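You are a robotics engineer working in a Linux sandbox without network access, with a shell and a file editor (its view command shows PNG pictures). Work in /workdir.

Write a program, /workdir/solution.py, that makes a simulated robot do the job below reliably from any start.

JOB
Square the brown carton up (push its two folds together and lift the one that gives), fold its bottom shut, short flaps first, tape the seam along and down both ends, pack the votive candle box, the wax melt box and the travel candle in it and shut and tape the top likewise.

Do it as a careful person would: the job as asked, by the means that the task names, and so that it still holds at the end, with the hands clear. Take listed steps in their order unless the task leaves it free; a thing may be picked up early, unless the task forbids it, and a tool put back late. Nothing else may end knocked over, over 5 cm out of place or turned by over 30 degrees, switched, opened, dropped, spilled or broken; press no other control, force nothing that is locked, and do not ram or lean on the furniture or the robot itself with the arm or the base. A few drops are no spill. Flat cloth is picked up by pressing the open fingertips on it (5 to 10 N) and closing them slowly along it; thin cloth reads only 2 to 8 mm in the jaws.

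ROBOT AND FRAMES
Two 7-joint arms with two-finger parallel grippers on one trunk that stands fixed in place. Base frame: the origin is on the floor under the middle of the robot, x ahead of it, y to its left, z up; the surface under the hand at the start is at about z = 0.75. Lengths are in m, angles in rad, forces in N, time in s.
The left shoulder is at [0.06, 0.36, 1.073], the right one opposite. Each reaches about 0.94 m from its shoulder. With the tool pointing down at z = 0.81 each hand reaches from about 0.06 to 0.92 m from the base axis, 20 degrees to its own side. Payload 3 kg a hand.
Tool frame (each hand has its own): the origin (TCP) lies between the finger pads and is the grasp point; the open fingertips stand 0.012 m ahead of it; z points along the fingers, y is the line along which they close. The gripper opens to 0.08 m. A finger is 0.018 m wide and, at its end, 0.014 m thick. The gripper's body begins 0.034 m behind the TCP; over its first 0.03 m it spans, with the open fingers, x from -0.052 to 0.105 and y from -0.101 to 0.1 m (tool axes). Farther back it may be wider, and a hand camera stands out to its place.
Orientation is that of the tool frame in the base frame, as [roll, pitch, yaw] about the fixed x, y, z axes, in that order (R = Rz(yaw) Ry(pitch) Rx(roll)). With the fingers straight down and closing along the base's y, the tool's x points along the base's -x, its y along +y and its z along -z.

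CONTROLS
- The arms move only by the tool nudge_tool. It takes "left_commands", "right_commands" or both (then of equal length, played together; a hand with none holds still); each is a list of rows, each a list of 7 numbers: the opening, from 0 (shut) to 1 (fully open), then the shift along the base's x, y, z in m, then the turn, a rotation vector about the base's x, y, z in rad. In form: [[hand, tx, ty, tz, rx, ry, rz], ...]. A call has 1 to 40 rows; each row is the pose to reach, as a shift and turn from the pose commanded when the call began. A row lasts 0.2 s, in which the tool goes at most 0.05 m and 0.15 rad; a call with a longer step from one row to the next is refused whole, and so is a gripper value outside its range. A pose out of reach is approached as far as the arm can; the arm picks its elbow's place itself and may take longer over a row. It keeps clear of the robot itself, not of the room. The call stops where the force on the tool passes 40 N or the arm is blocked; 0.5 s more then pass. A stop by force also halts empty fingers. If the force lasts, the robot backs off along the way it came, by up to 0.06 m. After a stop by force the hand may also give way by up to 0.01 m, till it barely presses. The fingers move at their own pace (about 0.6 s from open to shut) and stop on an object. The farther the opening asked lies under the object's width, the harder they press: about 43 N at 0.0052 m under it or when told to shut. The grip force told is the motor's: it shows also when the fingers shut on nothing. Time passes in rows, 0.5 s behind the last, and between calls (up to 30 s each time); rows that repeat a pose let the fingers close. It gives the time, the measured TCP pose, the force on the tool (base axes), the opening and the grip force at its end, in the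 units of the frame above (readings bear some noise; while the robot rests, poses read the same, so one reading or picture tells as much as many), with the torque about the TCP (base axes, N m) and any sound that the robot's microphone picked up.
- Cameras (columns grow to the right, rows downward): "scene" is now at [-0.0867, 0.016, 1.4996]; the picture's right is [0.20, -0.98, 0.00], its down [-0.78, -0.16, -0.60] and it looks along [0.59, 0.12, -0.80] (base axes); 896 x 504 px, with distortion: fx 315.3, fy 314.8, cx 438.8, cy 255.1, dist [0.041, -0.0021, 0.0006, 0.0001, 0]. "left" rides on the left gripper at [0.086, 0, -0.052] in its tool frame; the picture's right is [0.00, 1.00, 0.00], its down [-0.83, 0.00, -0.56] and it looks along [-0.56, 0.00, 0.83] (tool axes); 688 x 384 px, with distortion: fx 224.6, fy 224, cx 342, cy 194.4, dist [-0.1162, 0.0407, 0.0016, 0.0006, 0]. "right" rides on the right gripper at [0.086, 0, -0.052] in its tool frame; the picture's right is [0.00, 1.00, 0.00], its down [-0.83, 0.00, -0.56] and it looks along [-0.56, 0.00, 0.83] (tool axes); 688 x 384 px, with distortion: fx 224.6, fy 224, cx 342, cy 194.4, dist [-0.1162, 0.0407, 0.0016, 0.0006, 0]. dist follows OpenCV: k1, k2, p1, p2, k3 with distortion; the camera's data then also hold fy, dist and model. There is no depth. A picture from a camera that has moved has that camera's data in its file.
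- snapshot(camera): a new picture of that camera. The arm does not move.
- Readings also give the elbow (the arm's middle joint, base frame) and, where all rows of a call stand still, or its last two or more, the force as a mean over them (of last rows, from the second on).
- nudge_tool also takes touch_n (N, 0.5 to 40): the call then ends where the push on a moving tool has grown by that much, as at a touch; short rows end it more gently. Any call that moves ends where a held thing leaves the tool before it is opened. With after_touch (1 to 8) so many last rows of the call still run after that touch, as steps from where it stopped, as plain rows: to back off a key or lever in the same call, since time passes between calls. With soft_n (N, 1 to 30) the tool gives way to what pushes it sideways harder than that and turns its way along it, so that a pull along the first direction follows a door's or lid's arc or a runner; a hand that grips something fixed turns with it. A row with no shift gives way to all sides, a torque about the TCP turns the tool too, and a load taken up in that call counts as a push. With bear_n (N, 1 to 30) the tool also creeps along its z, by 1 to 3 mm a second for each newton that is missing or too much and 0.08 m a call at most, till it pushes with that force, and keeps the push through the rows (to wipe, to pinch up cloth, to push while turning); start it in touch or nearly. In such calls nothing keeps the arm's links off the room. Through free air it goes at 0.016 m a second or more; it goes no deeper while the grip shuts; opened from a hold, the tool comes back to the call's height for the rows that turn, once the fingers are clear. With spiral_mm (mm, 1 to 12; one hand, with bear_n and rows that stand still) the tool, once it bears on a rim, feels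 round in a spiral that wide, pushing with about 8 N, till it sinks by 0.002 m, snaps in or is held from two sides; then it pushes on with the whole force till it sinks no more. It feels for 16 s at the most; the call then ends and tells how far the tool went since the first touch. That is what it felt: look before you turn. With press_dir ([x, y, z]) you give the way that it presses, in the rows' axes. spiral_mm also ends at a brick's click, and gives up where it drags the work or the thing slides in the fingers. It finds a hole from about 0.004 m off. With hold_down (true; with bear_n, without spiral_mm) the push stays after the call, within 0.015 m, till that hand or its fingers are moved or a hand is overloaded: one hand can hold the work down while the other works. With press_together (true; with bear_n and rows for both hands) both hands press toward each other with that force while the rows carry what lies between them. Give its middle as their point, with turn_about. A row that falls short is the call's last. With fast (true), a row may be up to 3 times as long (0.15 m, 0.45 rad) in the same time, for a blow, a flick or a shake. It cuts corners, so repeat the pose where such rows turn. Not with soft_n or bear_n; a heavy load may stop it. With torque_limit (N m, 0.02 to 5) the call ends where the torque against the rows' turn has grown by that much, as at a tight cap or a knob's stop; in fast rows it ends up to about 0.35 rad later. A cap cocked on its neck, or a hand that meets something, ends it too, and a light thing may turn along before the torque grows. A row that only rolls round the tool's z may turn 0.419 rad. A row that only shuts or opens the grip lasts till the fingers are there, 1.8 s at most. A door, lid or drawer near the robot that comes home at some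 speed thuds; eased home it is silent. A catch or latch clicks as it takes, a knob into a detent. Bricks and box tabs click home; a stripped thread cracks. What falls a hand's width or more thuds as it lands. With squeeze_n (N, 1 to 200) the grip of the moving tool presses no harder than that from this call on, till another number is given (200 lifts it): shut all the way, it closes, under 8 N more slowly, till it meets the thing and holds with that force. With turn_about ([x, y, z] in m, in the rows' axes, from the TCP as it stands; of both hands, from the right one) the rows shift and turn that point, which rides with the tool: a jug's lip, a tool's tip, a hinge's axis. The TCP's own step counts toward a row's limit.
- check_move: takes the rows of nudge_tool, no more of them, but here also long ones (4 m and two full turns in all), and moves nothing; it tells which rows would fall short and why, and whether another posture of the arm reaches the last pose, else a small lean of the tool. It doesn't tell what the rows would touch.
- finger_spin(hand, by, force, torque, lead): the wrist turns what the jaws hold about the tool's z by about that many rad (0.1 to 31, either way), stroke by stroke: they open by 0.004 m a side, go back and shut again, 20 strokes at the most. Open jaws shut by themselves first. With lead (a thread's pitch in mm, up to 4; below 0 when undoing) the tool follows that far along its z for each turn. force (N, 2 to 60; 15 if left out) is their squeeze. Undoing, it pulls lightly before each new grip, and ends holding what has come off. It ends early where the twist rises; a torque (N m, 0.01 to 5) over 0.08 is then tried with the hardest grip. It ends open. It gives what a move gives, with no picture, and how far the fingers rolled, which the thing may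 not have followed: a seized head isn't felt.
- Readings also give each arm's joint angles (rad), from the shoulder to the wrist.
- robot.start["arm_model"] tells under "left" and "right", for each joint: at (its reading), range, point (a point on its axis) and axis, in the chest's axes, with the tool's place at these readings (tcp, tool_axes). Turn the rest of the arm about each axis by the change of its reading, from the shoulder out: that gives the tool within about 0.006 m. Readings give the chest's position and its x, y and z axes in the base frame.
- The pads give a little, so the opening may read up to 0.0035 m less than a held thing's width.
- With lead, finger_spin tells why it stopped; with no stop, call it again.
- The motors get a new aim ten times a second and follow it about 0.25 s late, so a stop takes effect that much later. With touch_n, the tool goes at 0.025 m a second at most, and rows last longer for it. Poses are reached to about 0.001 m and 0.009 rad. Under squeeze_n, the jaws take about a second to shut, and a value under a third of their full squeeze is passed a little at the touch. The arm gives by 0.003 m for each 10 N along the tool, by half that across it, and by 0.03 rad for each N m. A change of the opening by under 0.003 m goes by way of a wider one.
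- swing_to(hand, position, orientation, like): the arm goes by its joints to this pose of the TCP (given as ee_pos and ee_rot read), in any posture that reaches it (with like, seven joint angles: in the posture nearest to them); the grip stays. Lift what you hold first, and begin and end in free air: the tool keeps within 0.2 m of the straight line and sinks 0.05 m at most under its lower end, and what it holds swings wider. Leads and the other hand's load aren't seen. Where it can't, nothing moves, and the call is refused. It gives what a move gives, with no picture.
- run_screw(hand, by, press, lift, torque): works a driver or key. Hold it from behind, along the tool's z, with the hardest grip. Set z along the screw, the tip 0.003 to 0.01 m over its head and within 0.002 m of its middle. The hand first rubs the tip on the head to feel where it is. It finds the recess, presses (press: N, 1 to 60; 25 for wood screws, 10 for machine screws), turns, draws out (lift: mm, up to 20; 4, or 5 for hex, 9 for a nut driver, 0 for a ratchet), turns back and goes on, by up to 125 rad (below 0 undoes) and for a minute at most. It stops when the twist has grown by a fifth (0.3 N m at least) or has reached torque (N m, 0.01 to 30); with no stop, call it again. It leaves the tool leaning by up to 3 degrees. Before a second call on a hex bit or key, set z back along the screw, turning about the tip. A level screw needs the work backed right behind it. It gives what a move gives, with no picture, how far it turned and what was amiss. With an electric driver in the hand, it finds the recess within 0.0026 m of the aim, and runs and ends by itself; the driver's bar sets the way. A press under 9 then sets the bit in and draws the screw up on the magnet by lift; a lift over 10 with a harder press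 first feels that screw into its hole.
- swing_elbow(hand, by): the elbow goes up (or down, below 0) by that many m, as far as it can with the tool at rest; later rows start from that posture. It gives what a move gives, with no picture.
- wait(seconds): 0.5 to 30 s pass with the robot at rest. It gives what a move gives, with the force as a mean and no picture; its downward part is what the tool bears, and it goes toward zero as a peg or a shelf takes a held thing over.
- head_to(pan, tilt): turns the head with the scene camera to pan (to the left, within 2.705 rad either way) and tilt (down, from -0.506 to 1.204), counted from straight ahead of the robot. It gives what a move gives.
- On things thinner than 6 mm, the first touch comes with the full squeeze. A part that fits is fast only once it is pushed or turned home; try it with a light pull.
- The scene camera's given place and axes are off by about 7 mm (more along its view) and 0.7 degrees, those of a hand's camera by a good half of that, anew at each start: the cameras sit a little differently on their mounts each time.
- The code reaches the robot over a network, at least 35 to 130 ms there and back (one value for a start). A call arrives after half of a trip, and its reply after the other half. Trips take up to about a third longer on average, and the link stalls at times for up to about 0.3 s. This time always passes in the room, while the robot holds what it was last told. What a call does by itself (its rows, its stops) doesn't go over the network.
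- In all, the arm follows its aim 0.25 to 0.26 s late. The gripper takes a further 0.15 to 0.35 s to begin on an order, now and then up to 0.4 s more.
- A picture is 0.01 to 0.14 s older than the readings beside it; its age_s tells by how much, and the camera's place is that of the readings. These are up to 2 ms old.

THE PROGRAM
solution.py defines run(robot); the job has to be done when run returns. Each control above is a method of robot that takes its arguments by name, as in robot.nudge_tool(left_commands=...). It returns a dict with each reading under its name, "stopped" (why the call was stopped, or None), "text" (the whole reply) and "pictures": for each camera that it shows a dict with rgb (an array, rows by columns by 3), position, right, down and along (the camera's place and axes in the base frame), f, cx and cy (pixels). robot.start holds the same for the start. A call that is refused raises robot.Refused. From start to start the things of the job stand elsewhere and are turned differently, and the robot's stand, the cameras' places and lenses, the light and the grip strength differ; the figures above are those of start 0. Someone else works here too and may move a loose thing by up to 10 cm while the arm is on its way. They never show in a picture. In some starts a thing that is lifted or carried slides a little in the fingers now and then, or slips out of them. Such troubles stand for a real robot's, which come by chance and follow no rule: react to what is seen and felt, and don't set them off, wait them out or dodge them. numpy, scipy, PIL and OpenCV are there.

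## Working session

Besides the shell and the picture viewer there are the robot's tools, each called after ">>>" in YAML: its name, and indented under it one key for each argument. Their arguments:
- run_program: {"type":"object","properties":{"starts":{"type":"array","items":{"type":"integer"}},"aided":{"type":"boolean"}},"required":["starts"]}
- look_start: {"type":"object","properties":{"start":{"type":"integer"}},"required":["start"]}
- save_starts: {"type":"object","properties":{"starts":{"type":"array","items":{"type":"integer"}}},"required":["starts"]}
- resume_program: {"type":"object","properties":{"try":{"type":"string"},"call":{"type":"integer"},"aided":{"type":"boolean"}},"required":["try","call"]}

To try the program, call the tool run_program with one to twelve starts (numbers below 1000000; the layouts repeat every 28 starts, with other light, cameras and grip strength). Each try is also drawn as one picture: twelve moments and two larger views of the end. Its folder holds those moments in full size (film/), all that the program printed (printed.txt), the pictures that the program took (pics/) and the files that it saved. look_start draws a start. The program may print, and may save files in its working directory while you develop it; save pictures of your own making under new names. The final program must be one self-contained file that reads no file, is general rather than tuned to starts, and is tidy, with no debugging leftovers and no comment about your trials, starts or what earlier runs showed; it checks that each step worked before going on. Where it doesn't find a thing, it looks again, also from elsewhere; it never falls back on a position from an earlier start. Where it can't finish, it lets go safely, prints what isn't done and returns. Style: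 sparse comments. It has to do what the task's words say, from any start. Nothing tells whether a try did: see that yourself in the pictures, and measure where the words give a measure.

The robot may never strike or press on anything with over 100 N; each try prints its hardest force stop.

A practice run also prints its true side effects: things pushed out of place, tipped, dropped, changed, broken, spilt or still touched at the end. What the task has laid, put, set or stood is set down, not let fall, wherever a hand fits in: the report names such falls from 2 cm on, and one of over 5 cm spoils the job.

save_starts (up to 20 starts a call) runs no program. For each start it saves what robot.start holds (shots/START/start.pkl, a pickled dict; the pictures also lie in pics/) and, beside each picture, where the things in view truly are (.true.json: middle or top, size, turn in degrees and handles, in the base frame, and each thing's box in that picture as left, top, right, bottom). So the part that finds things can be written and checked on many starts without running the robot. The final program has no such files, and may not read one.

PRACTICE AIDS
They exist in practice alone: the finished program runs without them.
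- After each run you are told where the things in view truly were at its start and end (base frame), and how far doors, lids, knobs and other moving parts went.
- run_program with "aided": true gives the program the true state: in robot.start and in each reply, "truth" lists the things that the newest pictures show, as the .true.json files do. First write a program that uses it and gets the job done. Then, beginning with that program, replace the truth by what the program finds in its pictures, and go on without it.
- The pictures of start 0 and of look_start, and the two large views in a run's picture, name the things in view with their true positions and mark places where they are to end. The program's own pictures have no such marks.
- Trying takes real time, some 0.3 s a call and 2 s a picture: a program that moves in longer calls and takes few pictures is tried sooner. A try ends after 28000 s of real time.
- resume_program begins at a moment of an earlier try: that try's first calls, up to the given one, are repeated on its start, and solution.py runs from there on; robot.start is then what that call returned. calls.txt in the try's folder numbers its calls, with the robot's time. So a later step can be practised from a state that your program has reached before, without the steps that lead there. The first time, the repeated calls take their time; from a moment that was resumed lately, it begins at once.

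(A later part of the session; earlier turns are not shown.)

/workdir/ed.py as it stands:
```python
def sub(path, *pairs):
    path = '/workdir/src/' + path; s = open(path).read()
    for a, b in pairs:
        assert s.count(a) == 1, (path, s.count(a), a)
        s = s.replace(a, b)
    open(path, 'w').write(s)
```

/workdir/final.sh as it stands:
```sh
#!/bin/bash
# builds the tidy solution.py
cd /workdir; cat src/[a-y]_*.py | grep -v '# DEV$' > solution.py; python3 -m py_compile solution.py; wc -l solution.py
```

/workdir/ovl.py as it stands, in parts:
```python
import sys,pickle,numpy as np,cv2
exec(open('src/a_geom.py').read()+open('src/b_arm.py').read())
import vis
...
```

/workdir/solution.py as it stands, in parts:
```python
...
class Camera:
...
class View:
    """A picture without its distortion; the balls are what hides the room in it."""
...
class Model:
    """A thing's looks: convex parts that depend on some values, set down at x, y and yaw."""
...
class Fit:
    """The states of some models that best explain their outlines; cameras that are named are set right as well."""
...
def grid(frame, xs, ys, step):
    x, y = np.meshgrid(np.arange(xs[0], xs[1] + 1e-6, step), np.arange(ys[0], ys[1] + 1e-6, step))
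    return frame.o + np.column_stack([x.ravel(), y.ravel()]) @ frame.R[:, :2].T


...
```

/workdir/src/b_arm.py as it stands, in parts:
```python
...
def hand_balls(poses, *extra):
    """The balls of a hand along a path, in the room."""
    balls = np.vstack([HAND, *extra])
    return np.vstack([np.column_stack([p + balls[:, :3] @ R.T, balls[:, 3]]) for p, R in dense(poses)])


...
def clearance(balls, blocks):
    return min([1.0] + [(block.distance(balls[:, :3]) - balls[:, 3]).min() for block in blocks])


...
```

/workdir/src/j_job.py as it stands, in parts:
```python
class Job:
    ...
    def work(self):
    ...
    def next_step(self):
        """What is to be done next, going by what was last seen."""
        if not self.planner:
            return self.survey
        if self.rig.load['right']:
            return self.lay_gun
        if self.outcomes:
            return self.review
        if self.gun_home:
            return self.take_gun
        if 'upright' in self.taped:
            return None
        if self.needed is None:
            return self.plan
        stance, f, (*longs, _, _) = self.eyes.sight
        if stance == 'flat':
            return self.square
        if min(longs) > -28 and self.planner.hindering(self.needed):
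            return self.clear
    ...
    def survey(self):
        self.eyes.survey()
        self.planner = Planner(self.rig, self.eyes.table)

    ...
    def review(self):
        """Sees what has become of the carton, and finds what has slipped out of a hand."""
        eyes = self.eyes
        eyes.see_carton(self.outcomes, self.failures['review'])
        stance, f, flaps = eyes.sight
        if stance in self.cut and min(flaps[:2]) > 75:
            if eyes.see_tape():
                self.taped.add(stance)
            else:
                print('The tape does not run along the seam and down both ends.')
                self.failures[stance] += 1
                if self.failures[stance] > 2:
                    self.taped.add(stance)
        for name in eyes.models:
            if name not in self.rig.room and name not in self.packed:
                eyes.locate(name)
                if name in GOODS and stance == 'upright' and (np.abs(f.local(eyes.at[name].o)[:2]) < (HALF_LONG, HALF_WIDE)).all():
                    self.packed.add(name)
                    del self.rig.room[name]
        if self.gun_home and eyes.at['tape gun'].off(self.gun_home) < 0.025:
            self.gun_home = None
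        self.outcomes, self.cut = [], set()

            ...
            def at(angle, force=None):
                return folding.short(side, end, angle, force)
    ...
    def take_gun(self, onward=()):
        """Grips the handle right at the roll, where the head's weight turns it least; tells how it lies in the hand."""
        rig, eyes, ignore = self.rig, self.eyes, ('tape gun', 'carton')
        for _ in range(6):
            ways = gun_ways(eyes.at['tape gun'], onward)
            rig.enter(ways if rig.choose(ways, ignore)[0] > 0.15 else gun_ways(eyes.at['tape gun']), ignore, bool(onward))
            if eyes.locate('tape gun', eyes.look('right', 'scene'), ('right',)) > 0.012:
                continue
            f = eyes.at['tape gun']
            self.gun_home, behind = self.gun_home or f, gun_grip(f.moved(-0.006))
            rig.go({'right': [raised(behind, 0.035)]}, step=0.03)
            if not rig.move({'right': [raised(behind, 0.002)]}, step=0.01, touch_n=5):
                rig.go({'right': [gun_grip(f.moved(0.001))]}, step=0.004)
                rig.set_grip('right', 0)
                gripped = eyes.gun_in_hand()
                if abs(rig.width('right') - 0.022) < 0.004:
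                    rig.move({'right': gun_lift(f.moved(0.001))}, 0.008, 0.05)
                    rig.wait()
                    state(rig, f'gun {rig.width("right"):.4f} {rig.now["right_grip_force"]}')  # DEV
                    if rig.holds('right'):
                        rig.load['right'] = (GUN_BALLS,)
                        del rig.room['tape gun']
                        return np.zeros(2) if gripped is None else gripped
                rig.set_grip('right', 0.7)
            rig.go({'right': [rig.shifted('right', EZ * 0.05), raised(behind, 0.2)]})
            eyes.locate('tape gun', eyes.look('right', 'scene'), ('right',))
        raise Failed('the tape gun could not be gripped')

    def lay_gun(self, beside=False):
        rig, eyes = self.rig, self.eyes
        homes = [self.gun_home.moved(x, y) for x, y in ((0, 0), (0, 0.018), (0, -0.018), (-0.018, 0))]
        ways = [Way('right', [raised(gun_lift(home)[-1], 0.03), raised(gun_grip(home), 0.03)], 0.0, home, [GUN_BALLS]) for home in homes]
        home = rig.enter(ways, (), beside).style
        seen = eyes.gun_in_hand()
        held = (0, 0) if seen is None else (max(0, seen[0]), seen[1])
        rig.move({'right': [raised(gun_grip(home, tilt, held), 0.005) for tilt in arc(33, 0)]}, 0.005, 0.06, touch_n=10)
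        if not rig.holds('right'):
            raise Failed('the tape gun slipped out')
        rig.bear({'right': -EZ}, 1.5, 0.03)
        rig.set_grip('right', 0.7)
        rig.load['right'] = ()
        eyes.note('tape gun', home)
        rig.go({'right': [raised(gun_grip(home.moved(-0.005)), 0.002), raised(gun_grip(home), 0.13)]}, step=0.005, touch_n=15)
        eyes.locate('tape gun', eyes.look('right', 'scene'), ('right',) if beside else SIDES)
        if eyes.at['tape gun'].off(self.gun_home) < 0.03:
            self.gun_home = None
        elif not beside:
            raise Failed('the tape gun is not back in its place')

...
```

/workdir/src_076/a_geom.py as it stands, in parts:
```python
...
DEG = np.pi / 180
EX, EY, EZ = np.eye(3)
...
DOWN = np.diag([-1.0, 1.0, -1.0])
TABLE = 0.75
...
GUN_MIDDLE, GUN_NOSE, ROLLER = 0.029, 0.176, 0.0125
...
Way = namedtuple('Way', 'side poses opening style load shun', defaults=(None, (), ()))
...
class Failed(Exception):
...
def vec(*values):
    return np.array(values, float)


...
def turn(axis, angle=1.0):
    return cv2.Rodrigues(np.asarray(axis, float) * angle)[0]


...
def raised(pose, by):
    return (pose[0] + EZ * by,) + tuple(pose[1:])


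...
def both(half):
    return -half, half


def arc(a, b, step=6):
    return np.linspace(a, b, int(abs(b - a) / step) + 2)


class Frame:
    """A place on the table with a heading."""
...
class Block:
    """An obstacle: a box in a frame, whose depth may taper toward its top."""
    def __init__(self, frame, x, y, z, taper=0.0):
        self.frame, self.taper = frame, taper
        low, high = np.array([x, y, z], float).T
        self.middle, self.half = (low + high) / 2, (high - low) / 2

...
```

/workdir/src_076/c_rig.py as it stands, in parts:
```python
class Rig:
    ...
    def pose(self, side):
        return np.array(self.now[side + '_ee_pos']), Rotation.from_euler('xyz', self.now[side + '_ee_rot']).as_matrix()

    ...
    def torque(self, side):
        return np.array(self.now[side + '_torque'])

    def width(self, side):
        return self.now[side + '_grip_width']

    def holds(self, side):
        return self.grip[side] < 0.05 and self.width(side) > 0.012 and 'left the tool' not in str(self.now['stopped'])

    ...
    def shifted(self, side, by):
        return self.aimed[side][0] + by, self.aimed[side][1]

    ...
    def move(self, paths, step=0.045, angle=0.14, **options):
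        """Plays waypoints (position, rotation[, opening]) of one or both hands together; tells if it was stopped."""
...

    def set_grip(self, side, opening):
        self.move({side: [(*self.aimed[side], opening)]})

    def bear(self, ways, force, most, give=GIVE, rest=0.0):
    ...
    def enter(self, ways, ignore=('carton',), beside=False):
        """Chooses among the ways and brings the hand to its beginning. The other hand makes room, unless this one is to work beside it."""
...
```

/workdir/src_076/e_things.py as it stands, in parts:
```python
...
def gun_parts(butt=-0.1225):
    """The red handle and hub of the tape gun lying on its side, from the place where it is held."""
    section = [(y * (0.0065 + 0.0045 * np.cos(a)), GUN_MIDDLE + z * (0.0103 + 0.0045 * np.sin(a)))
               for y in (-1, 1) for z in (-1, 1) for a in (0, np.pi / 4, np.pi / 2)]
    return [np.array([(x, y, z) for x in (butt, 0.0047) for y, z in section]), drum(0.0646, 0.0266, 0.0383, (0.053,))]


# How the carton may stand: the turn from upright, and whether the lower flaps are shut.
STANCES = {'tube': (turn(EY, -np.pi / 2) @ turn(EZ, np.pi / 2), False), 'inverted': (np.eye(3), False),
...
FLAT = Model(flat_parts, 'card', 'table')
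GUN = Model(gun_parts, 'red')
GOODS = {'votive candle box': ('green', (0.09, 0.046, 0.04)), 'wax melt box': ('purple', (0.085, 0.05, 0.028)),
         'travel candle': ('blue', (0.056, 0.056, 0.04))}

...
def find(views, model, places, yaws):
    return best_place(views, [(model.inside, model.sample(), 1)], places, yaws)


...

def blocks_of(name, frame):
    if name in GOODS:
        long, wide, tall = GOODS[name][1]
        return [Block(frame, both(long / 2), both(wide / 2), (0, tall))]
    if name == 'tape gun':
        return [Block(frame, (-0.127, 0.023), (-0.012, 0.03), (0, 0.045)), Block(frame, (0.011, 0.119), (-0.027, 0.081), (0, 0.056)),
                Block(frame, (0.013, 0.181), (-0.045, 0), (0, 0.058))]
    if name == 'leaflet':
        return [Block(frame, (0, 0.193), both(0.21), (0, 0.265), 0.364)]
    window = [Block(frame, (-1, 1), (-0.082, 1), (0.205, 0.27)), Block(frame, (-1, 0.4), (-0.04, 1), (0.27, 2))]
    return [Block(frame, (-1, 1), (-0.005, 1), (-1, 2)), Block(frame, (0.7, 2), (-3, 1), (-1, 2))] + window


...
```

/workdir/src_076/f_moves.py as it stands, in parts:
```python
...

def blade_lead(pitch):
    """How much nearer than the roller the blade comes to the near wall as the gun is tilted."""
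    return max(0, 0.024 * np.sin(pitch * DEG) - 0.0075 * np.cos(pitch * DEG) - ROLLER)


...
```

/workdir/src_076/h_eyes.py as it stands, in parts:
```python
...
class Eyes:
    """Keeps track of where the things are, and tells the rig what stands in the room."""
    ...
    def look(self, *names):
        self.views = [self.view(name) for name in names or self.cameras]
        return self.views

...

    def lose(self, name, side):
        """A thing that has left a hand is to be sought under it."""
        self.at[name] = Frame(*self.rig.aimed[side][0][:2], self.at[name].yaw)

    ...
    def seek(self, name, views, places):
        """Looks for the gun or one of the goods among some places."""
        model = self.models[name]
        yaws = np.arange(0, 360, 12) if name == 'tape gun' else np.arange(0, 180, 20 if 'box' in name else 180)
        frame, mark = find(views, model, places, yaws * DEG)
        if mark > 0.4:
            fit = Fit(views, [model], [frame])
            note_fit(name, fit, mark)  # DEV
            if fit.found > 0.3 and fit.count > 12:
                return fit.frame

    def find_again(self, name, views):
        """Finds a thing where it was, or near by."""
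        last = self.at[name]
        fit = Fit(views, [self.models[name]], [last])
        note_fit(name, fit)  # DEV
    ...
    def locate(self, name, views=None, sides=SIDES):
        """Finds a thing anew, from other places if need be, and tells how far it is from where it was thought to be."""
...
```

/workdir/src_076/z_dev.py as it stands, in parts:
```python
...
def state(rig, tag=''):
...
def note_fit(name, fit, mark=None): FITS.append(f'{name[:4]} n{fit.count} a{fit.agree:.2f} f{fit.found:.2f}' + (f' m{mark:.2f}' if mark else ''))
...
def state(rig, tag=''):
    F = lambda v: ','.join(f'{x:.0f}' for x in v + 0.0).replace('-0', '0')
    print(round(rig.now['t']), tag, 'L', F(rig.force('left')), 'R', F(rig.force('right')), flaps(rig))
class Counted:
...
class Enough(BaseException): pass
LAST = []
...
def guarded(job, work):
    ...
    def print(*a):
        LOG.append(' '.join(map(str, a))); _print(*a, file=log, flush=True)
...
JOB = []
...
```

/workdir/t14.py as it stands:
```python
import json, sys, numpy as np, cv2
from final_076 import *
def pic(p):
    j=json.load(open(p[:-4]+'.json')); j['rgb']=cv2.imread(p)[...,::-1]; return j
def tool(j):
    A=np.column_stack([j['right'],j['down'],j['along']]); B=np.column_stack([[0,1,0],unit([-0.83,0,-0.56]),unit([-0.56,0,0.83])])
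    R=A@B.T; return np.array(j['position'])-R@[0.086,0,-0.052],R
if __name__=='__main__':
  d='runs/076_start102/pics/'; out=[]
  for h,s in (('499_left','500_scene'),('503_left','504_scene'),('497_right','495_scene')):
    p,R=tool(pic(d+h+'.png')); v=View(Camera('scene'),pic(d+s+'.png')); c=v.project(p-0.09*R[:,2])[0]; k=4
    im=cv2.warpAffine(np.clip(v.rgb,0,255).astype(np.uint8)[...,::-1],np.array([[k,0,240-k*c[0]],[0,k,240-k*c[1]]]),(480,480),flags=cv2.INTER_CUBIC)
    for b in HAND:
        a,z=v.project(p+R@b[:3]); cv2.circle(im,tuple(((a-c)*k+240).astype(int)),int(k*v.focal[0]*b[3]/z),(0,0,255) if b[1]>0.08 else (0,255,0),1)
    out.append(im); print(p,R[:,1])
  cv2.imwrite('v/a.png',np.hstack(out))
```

View /workdir/v/a.png

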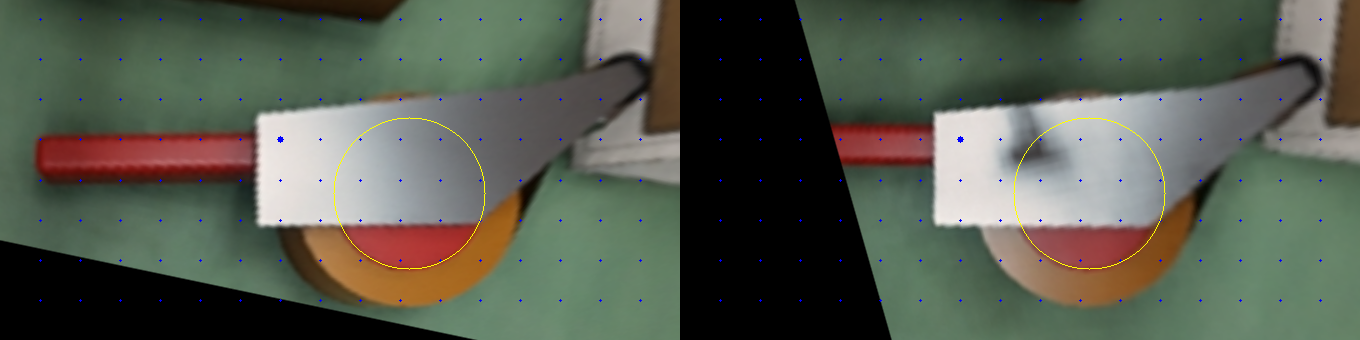

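```bash
cd /workdir && python - <<'E'
from ed import sub
sub('a_geom.py', ("(low + high) / 2, (high - low) / 2", "(low + high) / 2, np.abs(high - low) / 2"))
sub('e_things.py', ("# How the carton may stand", '''def overturned_parts():
    """What shows of handle and hub when the gun lies with its steel plate up."""
    handle, hub = gun_parts()
    return [np.minimum(handle, (-0.012, 1, 1)), np.maximum(hub[hub[:, 1] > 0.037], (0, 0.043, 0)) * (1, -1, 1)]


# How the carton may stand'''),
("GUN = Model(gun_parts, 'red')\n", "GUN = Model(gun_parts, 'red')\nOVERTURNED = Model(overturned_parts, 'red')\n"),
("def blocks_of(name, frame):", "def blocks_of(name, frame, overturned=False):"),
("""        return [Block(frame, (-0.127, 0.023), (-0.012, 0.03), (0, 0.045)), Block(frame, (0.011, 0.119), (-0.027, 0.081), (0, 0.056)),
                Block(frame, (0.013, 0.181), (-0.045, 0), (0, 0.058))]
""", """        parts = (-0.127, 0.023, -0.012, 0.03, 0.045), (0.011, 0.119, -0.027, 0.081, 0.056), (0.013, 0.181, -0.045, 0, 0.058)
        return [Block(frame, part[:2], vec(*part[2:4]) * (-1 if overturned else 1), (0, part[4])) for part in parts]
"""))
E
./final.sh; cat > t16.py <<'E'
import json,glob,subprocess,sys
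from solution import *
from t14 import pic
def test(run,t0,t1,near):
    files=subprocess.check_output(['python','pp.py',run,str(t0),str(t1)],text=True).split()
    cams={k:Camera(k) for k in ('scene','left','right')}; vs=[]
    for f in files:
        c=cams[f.split('_')[-1][:-4]]; j=pic(f); View(c,j); vs.append(View(c,j))
    o=[]
    for m in GUN,OVERTURNED:
        f,mark=find(vs,m,grid(Frame(*near,0),both(0.14),both(0.14),0.012),np.arange(0,360,12)*DEG); fit=Fit(vs,[m],[f])
        o.append(f'm{mark:.2f} n{fit.count} a{fit.agree:.2f} f{fit.found:.2f} {fit.frame.o[:2].round(3)} {fit.frame.yaw/DEG:.0f}')
    print(run,t0,len(vs),' | '.join(o))
if __name__=='__main__':
  for t in (766.8,770.8,773.2,776.5,780.1,783.3,786.1): test('077_start109',t,t+0.6,(0.55,-0.07))
  for t in (382.9,397,398.7,402.1,405.4,408.5,411.1): test('077_start112',t,t+0.5,(0.35,-0.07))
  for t in (719.6,737.1,739.2): test('077_start109',t,t+0.5,(0.65,-0.2))
  for t in (145.1,721.4,823.7,839.6): test('076_start102',t,t+0.5,(0.45,-0.05))
E
python t16.py
```

```text
2284 solution.py
077_start109 766.8 3 m0.33 n47 a0.52 f0.21 [ 0.553 -0.094] 353 | m0.50 n94 a0.59 f0.51 [ 0.551 -0.067] 17
077_start109 770.8 2 m0.43 n27 a0.69 f0.23 [ 0.495 -0.083] 196 | m0.61 n28 a0.50 f0.25 [ 0.547 -0.076] 21
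077_start109 773.2 2 m0.48 n9 a0.41 f0.09 [ 0.521 -0.093] 166 | m0.66 n33 a0.80 f0.35 [ 0.554 -0.083] 14
077_start109 776.5 2 m0.38 n18 a0.37 f0.13 [ 0.521 -0.079] 161 | m0.62 n64 a0.88 f0.54 [ 0.553 -0.061] 13
077_start109 780.1 2 m0.40 n16 a0.39 f0.11 [ 0.535 -0.087] 174 | m0.68 n72 a0.64 f0.59 [ 0.549 -0.068] 17
077_start109 783.3 2 m0.49 n8 a0.47 f0.19 [ 0.506 -0.092] 167 | m0.84 n33 a0.82 f0.79 [ 0.554 -0.082] 14
077_start109 786.1 2 m0.49 n7 a0.35 f0.16 [ 0.51  -0.091] 166 | m0.84 n33 a0.85 f0.79 [ 0.554 -0.082] 14
077_start112 382.9 3 m0.33 n45 a0.45 f0.17 [ 0.247 -0.046] 22 | m0.58 n68 a0.50 f0.31 [ 0.273 -0.034] 23
077_start112 397 2 m0.39 n24 a0.44 f0.14 [ 0.257 -0.043] 183 | m0.55 n64 a0.59 f0.46 [ 0.275 -0.036] 25
077_start112 398.7 2 m0.41 n16 a0.35 f0.10 [ 0.224 -0.054] 182 | m0.56 n64 a0.58 f0.45 [ 0.271 -0.036] 26
077_start112 402.1 2 m0.38 n15 a0.45 f0.19 [ 0.261 -0.058] 170 | m0.44 n20 a0.54 f0.31 [ 0.282 -0.041] 12
077_start112 405.4 2 m0.34 n25 a0.40 f0.12 [ 0.285 -0.049] 162 | m0.57 n75 a0.74 f0.41 [ 0.273 -0.028] 17
077_start112 408.5 2 m0.38 n17 a0.57 f0.21 [ 0.263 -0.056] 169 | m0.44 n18 a0.46 f0.28 [ 0.285 -0.039] 12
077_start112 411.1 2 m0.39 n12 a0.38 f0.15 [ 0.262 -0.057] 169 | m0.46 n18 a0.49 f0.28 [ 0.285 -0.039] 12
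077_start109 719.6 2 m0.72 n156 a0.85 f0.73 [ 0.651 -0.2  ] -3 | m0.61 n34 a0.58 f0.22 [ 0.716 -0.214] 212
077_start109 737.1 2 m0.73 n131 a0.80 f0.69 [ 0.654 -0.264] 7 | m0.63 n27 a0.41 f0.20 [ 0.706 -0.272] 212
077_start109 739.2 2 m0.75 n155 a0.85 f0.73 [ 0.654 -0.263] 7 | m0.65 n23 a0.38 f0.14 [ 0.693 -0.279] 214
076_start102 145.1 3 m0.54 n106 a0.58 f0.42 [ 0.45  -0.055] 13 | m0.51 n62 a0.78 f0.46 [ 0.315 -0.086] 193
076_start102 721.4 3 m0.54 n90 a0.76 f0.55 [ 0.45  -0.058] 13 | m0.45 n19 a0.31 f0.12 [ 0.433 -0.023] 38
076_start102 823.7 3 m0.58 n89 a0.77 f0.56 [ 0.449 -0.058] 13 | m0.47 n30 a0.56 f0.22 [ 0.438 -0.032] 34
076_start102 839.6 3 m0.70 n91 a0.64 f0.56 [ 0.449 -0.058] 13 | m0.60 n26 a0.34 f0.16 [ 0.432 -0.016] 38
```

```bash
cd /workdir && python - <<'E'
from ed import sub
sub('h_eyes.py',
("blocks_of(name, frame)\n        note_thing", "blocks_of(name, frame, self.overturned())\n        note_thing"),
("    def lose(self, name, side):", "    def overturned(self):\n        return self.models['tape gun'] is OVERTURNED\n\n    def lose(self, name, side):"),
("""        model = self.models[name]
        yaws = np.arange(0, 360, 12) if name == 'tape gun' else np.arange(0, 180, 20 if 'box' in name else 180)
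        frame, mark = find(views, model, places, yaws * DEG)
        if mark > 0.4:
            fit = Fit(views, [model], [frame])
            note_fit(name, fit, mark)  # DEV
            if fit.found > 0.3 and fit.count > 12:
                return fit.frame
""", """        yaws = np.arange(0, 360, 12) if name == 'tape gun' else np.arange(0, 180, 20 if 'box' in name else 180)
        found, least, count = None, 0.4, 12
        for model in (GUN, OVERTURNED) if name == 'tape gun' and name in self.at else (self.models[name],):
            frame, mark = find(views, model, places, yaws * DEG)
            if mark > least:
                fit = Fit(views, [model], [frame])
                note_fit(name, fit, mark)  # DEV
                if fit.found > 0.3 and fit.count > count:
                    self.models[name], found, count = model, fit.frame, fit.count
                least = mark
        return found
"""))
sub('f_moves.py', ("def blade_lead(pitch):", '''class Overturning:
    """Held lightly by its butt, the gun swings down to hang from the fingers; it is turned round and laid on its other side."""

    BUTT, SPAN, LEAN = -0.102, 0.235, 35 * DEG
    HANGING = np.array([(0, 0, 0.167, 0.07), (0, 0, 0.245, 0.04)])

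    def __init__(self, start, end):
        self.start, self.end = start, end

    def lift(self, flip):
        return [(self.start.at(self.BUTT + 0.14 * (1 - np.cos(a)), 0, GUN_MIDDLE + 0.3 * np.sin(a)), self.start.R @ turn(EZ, flip) @ DOWN)
                for a in arc(0, 90, 15) * DEG]

    def carry(self, flip, by, height, x):
        p, R = self.lift(flip)[-1]
        a, b = vec(*p[:2], TABLE + height), self.end.at(x, 0, height)
        poses = [(a + (b - a) * share, turn(EZ, by * share) @ R) for share in np.linspace(0, 1, 4)]
        return poses + [(self.end.at(x, 0, 0.31), turn(self.end.y, -self.LEAN) @ poses[-1][1])]

    def lay(self, pose):
        drop = pose[0][2] - TABLE - GUN_MIDDLE - 0.004
        return [(pose[0] - self.end.x * self.SPAN * np.sin(a) - EZ * drop * (1 - np.cos(a)),
                 turn(self.end.y, self.LEAN * (1 - np.cos(a))) @ pose[1]) for a in arc(0, 90, 10) * DEG]

    def ways(self, blocks):
        def path(style):
            lift, carry = self.lift(style[0]), self.carry(*style)
            return [raised(lift[0], 0.16)] + lift + carry + self.lay(raised(carry[-1], -0.04))
        by = (self.end.yaw - self.start.yaw + np.pi) % (2 * np.pi)
        styles = [(flip, turned, height, x) for height in (0.33, 0.45, 0.55) for x in (0.09, 0.13, 0.04)
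                  for flip in (0, np.pi) for turned in (by, by - 2 * np.pi)]
        clear = [style for style in styles if clearance(hand_balls(self.carry(*style), self.HANGING), blocks) > 0]
        return [Way('right', path(style), 0.7, style) for style in clear or styles]


def blade_lead(pitch):'''))
sub('j_job.py', ("        if self.gun_home:\n            return self.take_gun\n", "        if self.eyes.overturned():\n            return self.turn_gun_over\n        if self.gun_home:\n            return self.take_gun\n"),
("        if self.gun_home and eyes.at['tape gun'].off", "        if self.gun_home and not eyes.overturned() and eyes.at['tape gun'].off"),
("""                continue
            f = eyes.at['tape gun']
""", """                continue
            if eyes.overturned():
                raise Failed('the tape gun lies on its wrong side')
            f = eyes.at['tape gun']
"""),
("    def lay_gun(self, beside=False):", '''    def turn_gun_over(self):
        rig, eyes = self.rig, self.eyes
        moves = Overturning(eyes.at['tape gun'], self.gun_home or eyes.at['tape gun'])
        others = [block for name, blocks in rig.room.items() if name != 'tape gun' for block in blocks]
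        style = rig.enter(moves.ways(others), ('tape gun',)).style
        if eyes.locate('tape gun', eyes.look('right', 'scene')) > 0.012 or not eyes.overturned():
            return
        moves.start, self.gun_home = eyes.at['tape gun'], moves.end
        grip, *lift = moves.lift(style[0])
        rig.go({'right': [raised(grip, 0.04)]}, step=0.03)
        rig.go({'right': [grip]}, step=0.005, touch_n=5)
        rig.set_grip('right', 0, squeeze_n=10)
        state(rig, f'butt {rig.width("right"):.4f} {rig.now["right_grip_force"]} {np.round(style, 2)}')  # DEV
        rig.move({'right': lift}, step=0.012)
        rig.set_grip('right', 0, squeeze_n=200)
        state(rig, f'hangs {rig.width("right"):.4f} {rig.now["right_grip_force"]} {rig.torque("right")}'); eyes.look('scene')  # DEV
        if rig.holds('right'):
            rig.move({'right': moves.carry(*style)}, step=0.02, angle=0.1)
            state(rig, f'over {rig.width("right"):.4f} {rig.torque("right")}'); eyes.look('scene')  # DEV
        if rig.holds('right'):
            rig.move({'right': [rig.shifted('right', -0.08 * EZ)]}, step=0.002, touch_n=2)
            state(rig, f'touch {rig.width("right"):.4f} {rig.aimed["right"][0]}'); eyes.look('scene')  # DEV
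            rig.move({'right': moves.lay(rig.aimed['right'])}, step=0.01, touch_n=15)
            state(rig, f'laid {rig.width("right"):.4f} {rig.aimed["right"][0]}'); eyes.look('scene')  # DEV
        rig.set_grip('right', 0.7)
        eyes.models['tape gun'], eyes.at['tape gun'], self.outcomes = GUN, moves.end, [eyes.sight]
        del rig.room['tape gun']
        rig.go({'right': [rig.shifted('right', 0.13 * EZ)]}, step=0.02)

    def lay_gun(self, beside=False):'''))
sub('c_rig.py', ("""    def set_grip(self, side, opening):
        self.move({side: [(*self.aimed[side], opening)]})
""", """    def set_grip(self, side, opening, **options):
        self.move({side: [(*self.aimed[side], opening)]}, **options)
"""))
E
cat > exp/flip.py <<'E'

def run(robot):
    job = Job(Counted(robot)); JOB[:] = [job]
    def go():
        job.survey(); eyes = job.eyes
        real = Eyes.overturned
        Eyes.overturned = lambda s: True
        job.turn_gun_over()
        if 'tape gun' in job.rig.room: job.turn_gun_over()
        Eyes.overturned = real
        LAST[:] = ['plan']
        job.work()
    guarded(job, go)
E
./mk.sh exp/flip.py
```

```text
(no output)
```

>>> run_program:
  starts: [0,25,3,23]
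  aided: true

```text
start 0: the program crashed; ended at 9 s after 5 calls; force stops 0; side effects: none; picture: runs/078_start0/film.png
truly, at the start (base frame, m): votive candle box middle [0.505, 0.366, 0.77], turned 33.0 degrees; brown carton inside top [0.488, 0.113, 0.823], turned -104.0 degrees; wax melt box middle [0.345, 0.382, 0.764], turned 22.0 degrees; travel candle middle [0.616, 0.303, 0.77], turned -166.0 degrees; brown carton back wall middle [0.495, -0.033, 0.761], turned to 178.0 degrees (shut 90.0, open 0.0); brown carton back top flap middle [0.576, -0.054, 0.761], turned to 0.0 degrees (shut 90.0, open 0.0); brown carton back bottom flap middle [0.414, -0.012, 0.761], turned to 0.0 degrees (shut 90.0, open 0.0); brown carton left wall middle [0.537, 0.132, 0.758], turned to 2.0 degrees (shut 90.0, open 0.0); brown carton front top flap middle [0.61, 0.082, 0.752], turned to 0.0 degrees (shut 90.0, open 0.0); brown carton left top flap middle [0.614, 0.112, 0.758], turned to 0.0 degrees (shut 90.0, open 0.0); brown carton front bottom flap middle [0.448, 0.123, 0.752], turned to 0.0 degrees (shut 90.0, open 0.0); carton leaflet middle [0.758, 0.035, 0.883], turned -92.0 degrees; brown carton left bottom flap middle [0.459, 0.151, 0.758], turned to 0.0 degrees (shut 90.0, open 0.0); red tape gun middle [0.439, -0.211, 0.779], turned -1.0 degrees
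truly, at the end (base frame, m): votive candle box middle [0.505, 0.366, 0.77], turned 33.0 degrees; brown carton inside top [0.488, 0.113, 0.823], turned -104.0 degrees; wax melt box middle [0.345, 0.382, 0.764], turned 22.0 degrees; travel candle middle [0.616, 0.303, 0.77], turned -166.0 degrees; red tape gun middle [0.439, -0.211, 0.779], turned -1.0 degrees; brown carton left bottom flap middle [0.459, 0.151, 0.758], turned to 0.0 degrees (shut 90.0, open 0.0); brown carton left wall middle [0.537, 0.132, 0.758], turned to 2.0 degrees (shut 90.0, open 0.0); brown carton back wall middle [0.495, -0.033, 0.761], turned to 178.0 degrees (shut 90.0, open 0.0); brown carton front bottom flap middle [0.448, 0.123, 0.752], turned to 0.0 degrees (shut 90.0, open 0.0); brown carton back top flap middle [0.576, -0.054, 0.761], turned to 0.0 degrees (shut 90.0, open 0.0); brown carton back bottom flap middle [0.414, -0.012, 0.761], turned to 0.0 degrees (shut 90.0, open 0.0); brown carton left top flap middle [0.614, 0.112, 0.758], turned to 0.0 degrees (shut 90.0, open 0.0); brown carton front top flap middle [0.61, 0.082, 0.752], turned to 0.0 degrees (shut 90.0, open 0.0); carton leaflet middle [0.758, 0.035, 0.883], turned -92.0 degrees; advent candle middle [0.505, -0.465, 0.808], turned 90.0 degrees; advent candle middle [0.45, -0.465, 0.808], turned 90.0 degrees
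truly, parts that move: brown carton back wall turns from 90 (shut) to 0 (open) degrees: 178 at the start, 178 to 178 on the way, 178 at the end; brown carton back top flap turns from 90 (shut) to 0 (open) degrees: 0 at the start, 0 to 0 on the way, 0 at the end; brown carton back bottom flap turns from 90 (shut) to 0 (open) degrees: 0 at the start, 0 to 0 on the way, 0 at the end; brown carton left wall turns from 90 (shut) to 0 (open) degrees: 2 at the start, 2 to 2 on the way, 2 at the end; brown carton front top flap turns from 90 (shut) to 0 (open) degrees: 0 at the start, 0 to 0 on the way, 0 at the end; brown carton left top flap turns from 90 (shut) to 0 (open) degrees: 0 at the start, 0 to 0 on the way, 0 at the end; brown carton front bottom flap turns from 90 (shut) to 0 (open) degrees: 0 at the start, 0 to 0 on the way, 0 at the end; brown carton left bottom flap turns from 90 (shut) to 0 (open) degrees: 0 at the start, 0 to 0 on the way, 0 at the end
Traceback (most recent call last):
  File "solution.py", line 2615, in run
    guarded(job, go)
    ~~~~~~~^^^^^^^^^
  File "solution.py", line 2581, in guarded
    try: work()
         ~~~~^^
  File "solution.py", line 2610, in go
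    job.turn_gun_over()
    ~~~~~~~~~~~~~~~~~^^
  File "solution.py", line 2246, in turn_gun_over
    style = rig.enter(moves.ways(others), ('tape gun',)).style
            ~~~~~~~~~^^^^^^^^^^^^^^^^^^^^^^^^^^^^^^^^^^^
  File "solution.py", line 483, in enter
    raise Unreachable(f'the {side} hand cannot reach its place')
<run_path>.Unreachable: the right hand cannot reach its place

start 25: the program ran to its end; ended at 173 s after 75 calls; force stops 0; side effects: none; picture: runs/078_start25/film.png
truly, at the start (base frame, m): votive candle box middle [0.578, 0.528, 0.77], turned 170.0 degrees; brown carton inside top [0.501, 0.193, 0.823], turned -93.0 degrees; wax melt box middle [0.537, 0.388, 0.764], turned -36.0 degrees; travel candle middle [0.432, 0.36, 0.77], turned -82.0 degrees; brown carton back bottom flap middle [0.452, 0.055, 0.761], turned to 0.0 degrees (shut 90.0, open 0.0); brown carton back wall middle [0.536, 0.051, 0.761], turned to 178.0 degrees (shut 90.0, open 0.0); brown carton back top flap middle [0.619, 0.046, 0.761], turned to 0.0 degrees (shut 90.0, open 0.0); brown carton front bottom flap middle [0.46, 0.195, 0.752], turned to 0.0 degrees (shut 90.0, open 0.0); brown carton left bottom flap middle [0.465, 0.225, 0.758], turned to 0.0 degrees (shut 90.0, open 0.0); brown carton left wall middle [0.545, 0.22, 0.758], turned to 2.0 degrees (shut 90.0, open 0.0); brown carton front top flap middle [0.627, 0.186, 0.752], turned to 0.0 degrees (shut 90.0, open 0.0); brown carton left top flap middle [0.625, 0.216, 0.758], turned to 0.0 degrees (shut 90.0, open 0.0); carton leaflet middle [0.79, 0.2, 0.883], turned -83.0 degrees; red tape gun middle [0.678, -0.185, 0.779], turned -4.0 degrees
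truly, at the end (base frame, m): brown carton middle [0.543, 0.19, 0.752], turned -93.0 degrees; votive candle box middle [0.578, 0.528, 0.77], turned 170.0 degrees; brown carton inside top [0.501, 0.193, 0.823], turned -93.0 degrees; wax melt box middle [0.537, 0.388, 0.764], turned -36.0 degrees; travel candle middle [0.432, 0.36, 0.77], turned -82.0 degrees; red tape gun middle [0.678, -0.184, 0.779], turned -4.0 degrees; advent candle middle [0.605, -0.415, 0.808], turned 90.0 degrees; advent candle middle [0.55, -0.415, 0.808], turned 90.0 degrees; brown carton right top flap middle [0.614, 0.016, 0.754], turned to -0.0 degrees (shut 90.0, open 0.0); candle block middle [0.55, -0.415, 0.765], turned -90.0 degrees; advent candle middle [0.495, -0.415, 0.808], turned 90.0 degrees; brown carton back top flap middle [0.619, 0.046, 0.761], turned to 0.0 degrees (shut 90.0, open 0.0); brown carton right wall middle [0.534, 0.02, 0.754], turned to 2.0 degrees (shut 90.0, open 0.0); brown carton back wall middle [0.536, 0.051, 0.761], turned to 178.0 degrees (shut 90.0, open 0.0); brown carton left wall middle [0.545, 0.22, 0.758], turned to 2.0 degrees (shut 90.0, open 0.0); brown carton left bottom flap middle [0.465, 0.225, 0.758], turned to 0.0 degrees (shut 90.0, open 0.0)
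truly, parts that move: brown carton back bottom flap turns from 90 (shut) to 0 (open) degrees: 0 at the start, 0 to 0 on the way, 0 at the end; brown carton back wall turns from 90 (shut) to 0 (open) degrees: 178 at the start, 178 to 178 on the way, 178 at the end; brown carton back top flap turns from 90 (shut) to 0 (open) degrees: 0 at the start, 0 to 0 on the way, 0 at the end; brown carton front bottom flap turns from 90 (shut) to 0 (open) degrees: 0 at the start, 0 to 0 on the way, 0 at the end; brown carton left bottom flap turns from 90 (shut) to 0 (open) degrees: 0 at the start, 0 to 0 on the way, 0 at the end; brown carton left wall turns from 90 (shut) to 0 (open) degrees: 2 at the start, 2 to 2 on the way, 2 at the end; brown carton front top flap turns from 90 (shut) to 0 (open) degrees: 0 at the start, 0 to 0 on the way, 0 at the end; brown carton left top flap turns from 90 (shut) to 0 (open) degrees: 0 at the start, 0 to 0 on the way, 0 at the end
UNDONE squaring the carton up, shutting and taping the bottom, packing the votive candle box, packing the wax melt box, packing the travel candle, shutting and taping the top

start 3: the program ran to its end; ended at 81 s after 80 calls; force stops 0; side effects: none; picture: runs/078_start3/film.png
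truly, at the start (base frame, m): votive candle box middle [0.69, -0.083, 0.77], turned 49.0 degrees; brown carton inside top [0.652, -0.237, 0.823], turned -149.0 degrees; wax melt box middle [0.84, -0.074, 0.764], turned -21.0 degrees; travel candle middle [0.868, -0.179, 0.77], turned -136.0 degrees; brown carton back wall middle [0.554, -0.345, 0.761], turned to 178.0 degrees (shut 90.0, open 0.0); brown carton back top flap middle [0.597, -0.417, 0.761], turned to 0.0 degrees (shut 90.0, open 0.0); brown carton back bottom flap middle [0.511, -0.273, 0.761], turned to 0.0 degrees (shut 90.0, open 0.0); brown carton right bottom flap middle [0.487, -0.292, 0.754], turned to -0.0 degrees (shut 90.0, open 0.0); brown carton front top flap middle [0.717, -0.345, 0.752], turned to 0.0 degrees (shut 90.0, open 0.0); brown carton left wall middle [0.7, -0.258, 0.758], turned to 2.0 degrees (shut 90.0, open 0.0); brown carton front bottom flap middle [0.631, -0.201, 0.752], turned to 0.0 degrees (shut 90.0, open 0.0); brown carton left top flap middle [0.741, -0.326, 0.758], turned to 0.0 degrees (shut 90.0, open 0.0); brown carton left bottom flap middle [0.659, -0.189, 0.758], turned to 0.0 degrees (shut 90.0, open 0.0); carton leaflet middle [0.867, -0.469, 0.883], turned -120.0 degrees; red tape gun middle [0.467, -0.668, 0.779], turned -48.0 degrees
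truly, at the end (base frame, m): votive candle box middle [0.69, -0.083, 0.77], turned 49.0 degrees; brown carton inside top [0.652, -0.237, 0.823], turned -149.0 degrees; wax melt box middle [0.84, -0.074, 0.764], turned -21.0 degrees; travel candle middle [0.868, -0.179, 0.77], turned -136.0 degrees; carton leaflet middle [0.867, -0.469, 0.883], turned -120.0 degrees; brown carton back top flap middle [0.597, -0.417, 0.761], turned to 0.0 degrees (shut 90.0, open 0.0); brown carton back bottom flap middle [0.511, -0.273, 0.761], turned to 0.0 degrees (shut 90.0, open 0.0); brown carton front bottom flap middle [0.631, -0.201, 0.752], turned to 0.0 degrees (shut 90.0, open 0.0); brown carton left bottom flap middle [0.659, -0.189, 0.758], turned to 0.0 degrees (shut 90.0, open 0.0); brown carton back wall middle [0.554, -0.345, 0.761], turned to 178.0 degrees (shut 90.0, open 0.0); brown carton right bottom flap middle [0.487, -0.292, 0.754], turned to -0.0 degrees (shut 90.0, open 0.0); brown carton front top flap middle [0.717, -0.345, 0.752], turned to 0.0 degrees (shut 90.0, open 0.0); red tape gun middle [0.383, -0.535, 0.799], turned -58.0 degrees; brown carton left wall middle [0.7, -0.258, 0.758], turned to 2.0 degrees (shut 90.0, open 0.0); brown carton left top flap middle [0.741, -0.326, 0.758], turned to 0.0 degrees (shut 90.0, open 0.0)
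truly, parts that move: brown carton back wall turns from 90 (shut) to 0 (open) degrees: 178 at the start, 178 to 178 on the way, 178 at the end; brown carton back top flap turns from 90 (shut) to 0 (open) degrees: 0 at the start, 0 to 0 on the way, 0 at the end; brown carton back bottom flap turns from 90 (shut) to 0 (open) degrees: 0 at the start, 0 to 0 on the way, 0 at the end; brown carton right bottom flap turns from 90 (shut) to 0 (open) degrees: -0 at the start, -0 to -0 on the way, -0 at the end; brown carton front top flap turns from 90 (shut) to 0 (open) degrees: 0 at the start, 0 to 0 on the way, 0 at the end; brown carton left wall turns from 90 (shut) to 0 (open) degrees: 2 at the start, 2 to 2 on the way, 2 at the end; brown carton front bottom flap turns from 90 (shut) to 0 (open) degrees: 0 at the start, 0 to 0 on the way, 0 at the end; brown carton left top flap turns from 90 (shut) to 0 (open) degrees: 0 at the start, 0 to 0 on the way, 0 at the end
  STOP 37.3 stopped in row 26 (right hand): the held thing left the tool; the commanded pose is now the measured one [('right', array([-0.05
Trouble in turn_gun_over: the right hand cannot reach its place
Trouble in turn_gun_over: the right hand cannot reach its place
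Trouble in turn_gun_over: the right hand cannot reach its place
Trouble in turn_gun_over: the right hand cannot reach its place
Trouble in turn_gun_over: the right hand cannot reach its place
Trouble in turn_gun_over: the right hand cannot reach its place
UNDONE squaring the carton up, shutting and taping the bottom, packing the votive candle box, packing the wax melt box, packing the travel candle, shutting and taping the top, putting the tape gun back

start 23: the program ran to its end; ended at 135 s after 56 calls; force stops 0; side effects: none; picture: runs/078_start23/film.png
truly, at the start (base frame, m): votive candle box middle [0.57, 0.587, 0.77], turned 13.0 degrees; brown carton inside top [0.411, 0.276, 0.823], turned -99.0 degrees; wax melt box middle [0.377, 0.474, 0.764], turned 36.0 degrees; travel candle middle [0.677, 0.472, 0.77], turned 56.0 degrees; red tape gun middle [0.533, -0.109, 0.779], turned 18.0 degrees; brown carton back top flap middle [0.514, 0.119, 0.761], turned to 0.0 degrees (shut 90.0, open 0.0); brown carton left bottom flap middle [0.379, 0.312, 0.758], turned to 0.0 degrees (shut 90.0, open 0.0); brown carton left wall middle [0.458, 0.3, 0.758], turned to 2.0 degrees (shut 90.0, open 0.0); brown carton front bottom flap middle [0.37, 0.283, 0.752], turned to 0.0 degrees (shut 90.0, open 0.0); brown carton back wall middle [0.432, 0.132, 0.761], turned to 178.0 degrees (shut 90.0, open 0.0); brown carton left top flap middle [0.537, 0.288, 0.758], turned to 0.0 degrees (shut 90.0, open 0.0); brown carton front top flap middle [0.536, 0.257, 0.752], turned to 0.0 degrees (shut 90.0, open 0.0); brown carton back bottom flap middle [0.349, 0.145, 0.761], turned to 0.0 degrees (shut 90.0, open 0.0); advent candle middle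 [0.555, -0.315, 0.808], turned 90.0 degrees; carton leaflet middle [0.876, 0.261, 0.883], turned -88.0 degrees; advent candle middle [0.5, -0.315, 0.808], turned 90.0 degrees
truly, at the end (base frame, m): brown carton middle [0.453, 0.27, 0.752], turned -99.0 degrees; votive candle box middle [0.57, 0.587, 0.77], turned 13.0 degrees; brown carton inside top [0.411, 0.276, 0.823], turned -99.0 degrees; wax melt box middle [0.377, 0.474, 0.764], turned 36.0 degrees; travel candle middle [0.677, 0.472, 0.77], turned 56.0 degrees; brown carton left wall middle [0.458, 0.3, 0.758], turned to 2.0 degrees (shut 90.0, open 0.0); brown carton left bottom flap middle [0.379, 0.312, 0.758], turned to 0.0 degrees (shut 90.0, open 0.0); brown carton back wall middle [0.432, 0.132, 0.761], turned to 178.0 degrees (shut 90.0, open 0.0); brown carton back bottom flap middle [0.349, 0.145, 0.761], turned to 0.0 degrees (shut 90.0, open 0.0); brown carton front bottom flap middle [0.37, 0.283, 0.752], turned to 0.0 degrees (shut 90.0, open 0.0); brown carton left top flap middle [0.537, 0.288, 0.758], turned to 0.0 degrees (shut 90.0, open 0.0); brown carton back top flap middle [0.514, 0.119, 0.761], turned to 0.0 degrees (shut 90.0, open 0.0); brown carton front top flap middle [0.536, 0.257, 0.752], turned to 0.0 degrees (shut 90.0, open 0.0); red tape gun middle [0.537, -0.111, 0.779], turned 21.0 degrees
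truly, parts that move: brown carton back top flap turns from 90 (shut) to 0 (open) degrees: 0 at the start, 0 to 0 on the way, 0 at the end; brown carton left bottom flap turns from 90 (shut) to 0 (open) degrees: 0 at the start, 0 to 0 on the way, 0 at the end; brown carton left wall turns from 90 (shut) to 0 (open) degrees: 2 at the start, 2 to 2 on the way, 2 at the end; brown carton front bottom flap turns from 90 (shut) to 0 (open) degrees: 0 at the start, 0 to 0 on the way, 0 at the end; brown carton back wall turns from 90 (shut) to 0 (open) degrees: 178 at the start, 178 to 178 on the way, 178 at the end; brown carton left top flap turns from 90 (shut) to 0 (open) degrees: 0 at the start, 0 to 0 on the way, 0 at the end; brown carton front top flap turns from 90 (shut) to 0 (open) degrees: 0 at the start, 0 to 0 on the way, 0 at the end; brown carton back bottom flap turns from 90 (shut) to 0 (open) degrees: 0 at the start, 0 to 0 on the way, 0 at the end
UNDONE squaring the carton up, shutting and taping the bottom, packing the votive candle box, packing the wax melt box, packing the travel candle, shutting and taping the top
```

```bash
cd /workdir && ls && ls runs | tail -30 && wc -l src/*.py && cat exp/flip.py
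```

```text
__pycache__
cache.py
col.py
crop.py
dims.py
dry.py
dryall.sh
ed.py
exp
final.sh
final_076.py
final_077.py
kin.py
last.sh
lay.py
lib0.py
lib1.py
mk.sh
off.py
ovl.py
pics
pp.py
rl.sh
rs.sh
run.tmp
runs
sheet.py
shots
sim.py
solution.py
src
src_050
src_072
src_076
start0
stubs.py
t1.py
t10.py
t11.py
t12.py
t13.py
t14.py
t15.py
t16.py
t2.py
t3.py
t4.py
t5.py
t6.py
t7.py
t8.py
t9.py
tv.py
unfold.py
v
ver.py
vis.py
072_start44
072_start45
072_start50
072_start52
072_start53
072_start54
072_start55
073_start55
074_start55
075_start45
076_start100
076_start101
076_start102
076_start103
076_start104
076_start105
076_start106
076_start107
077_start108
077_start109
077_start110
077_start111
077_start112
077_start113
077_start114
077_start115
078_start0
078_start23
078_start25
078_start3
   172 src/a_geom.py
   127 src/b_arm.py
   279 src/c_rig.py
   205 src/d_view.py
   181 src/e_things.py
   357 src/f_moves.py
   209 src/g_site.py
   224 src/h_eyes.py
   103 src/i_roll.py
   562 src/j_job.py
   183 src/z_dev.py
  2602 total

def run(robot):
    job = Job(Counted(robot)); JOB[:] = [job]
    def go():
        job.survey(); eyes = job.eyes
        real = Eyes.overturned
        Eyes.overturned = lambda s: True
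        job.turn_gun_over()
        if 'tape gun' in job.rig.room: job.turn_gun_over()
        Eyes.overturned = real
        LAST[:] = ['plan']
        job.work()
    guarded(job, go)
```

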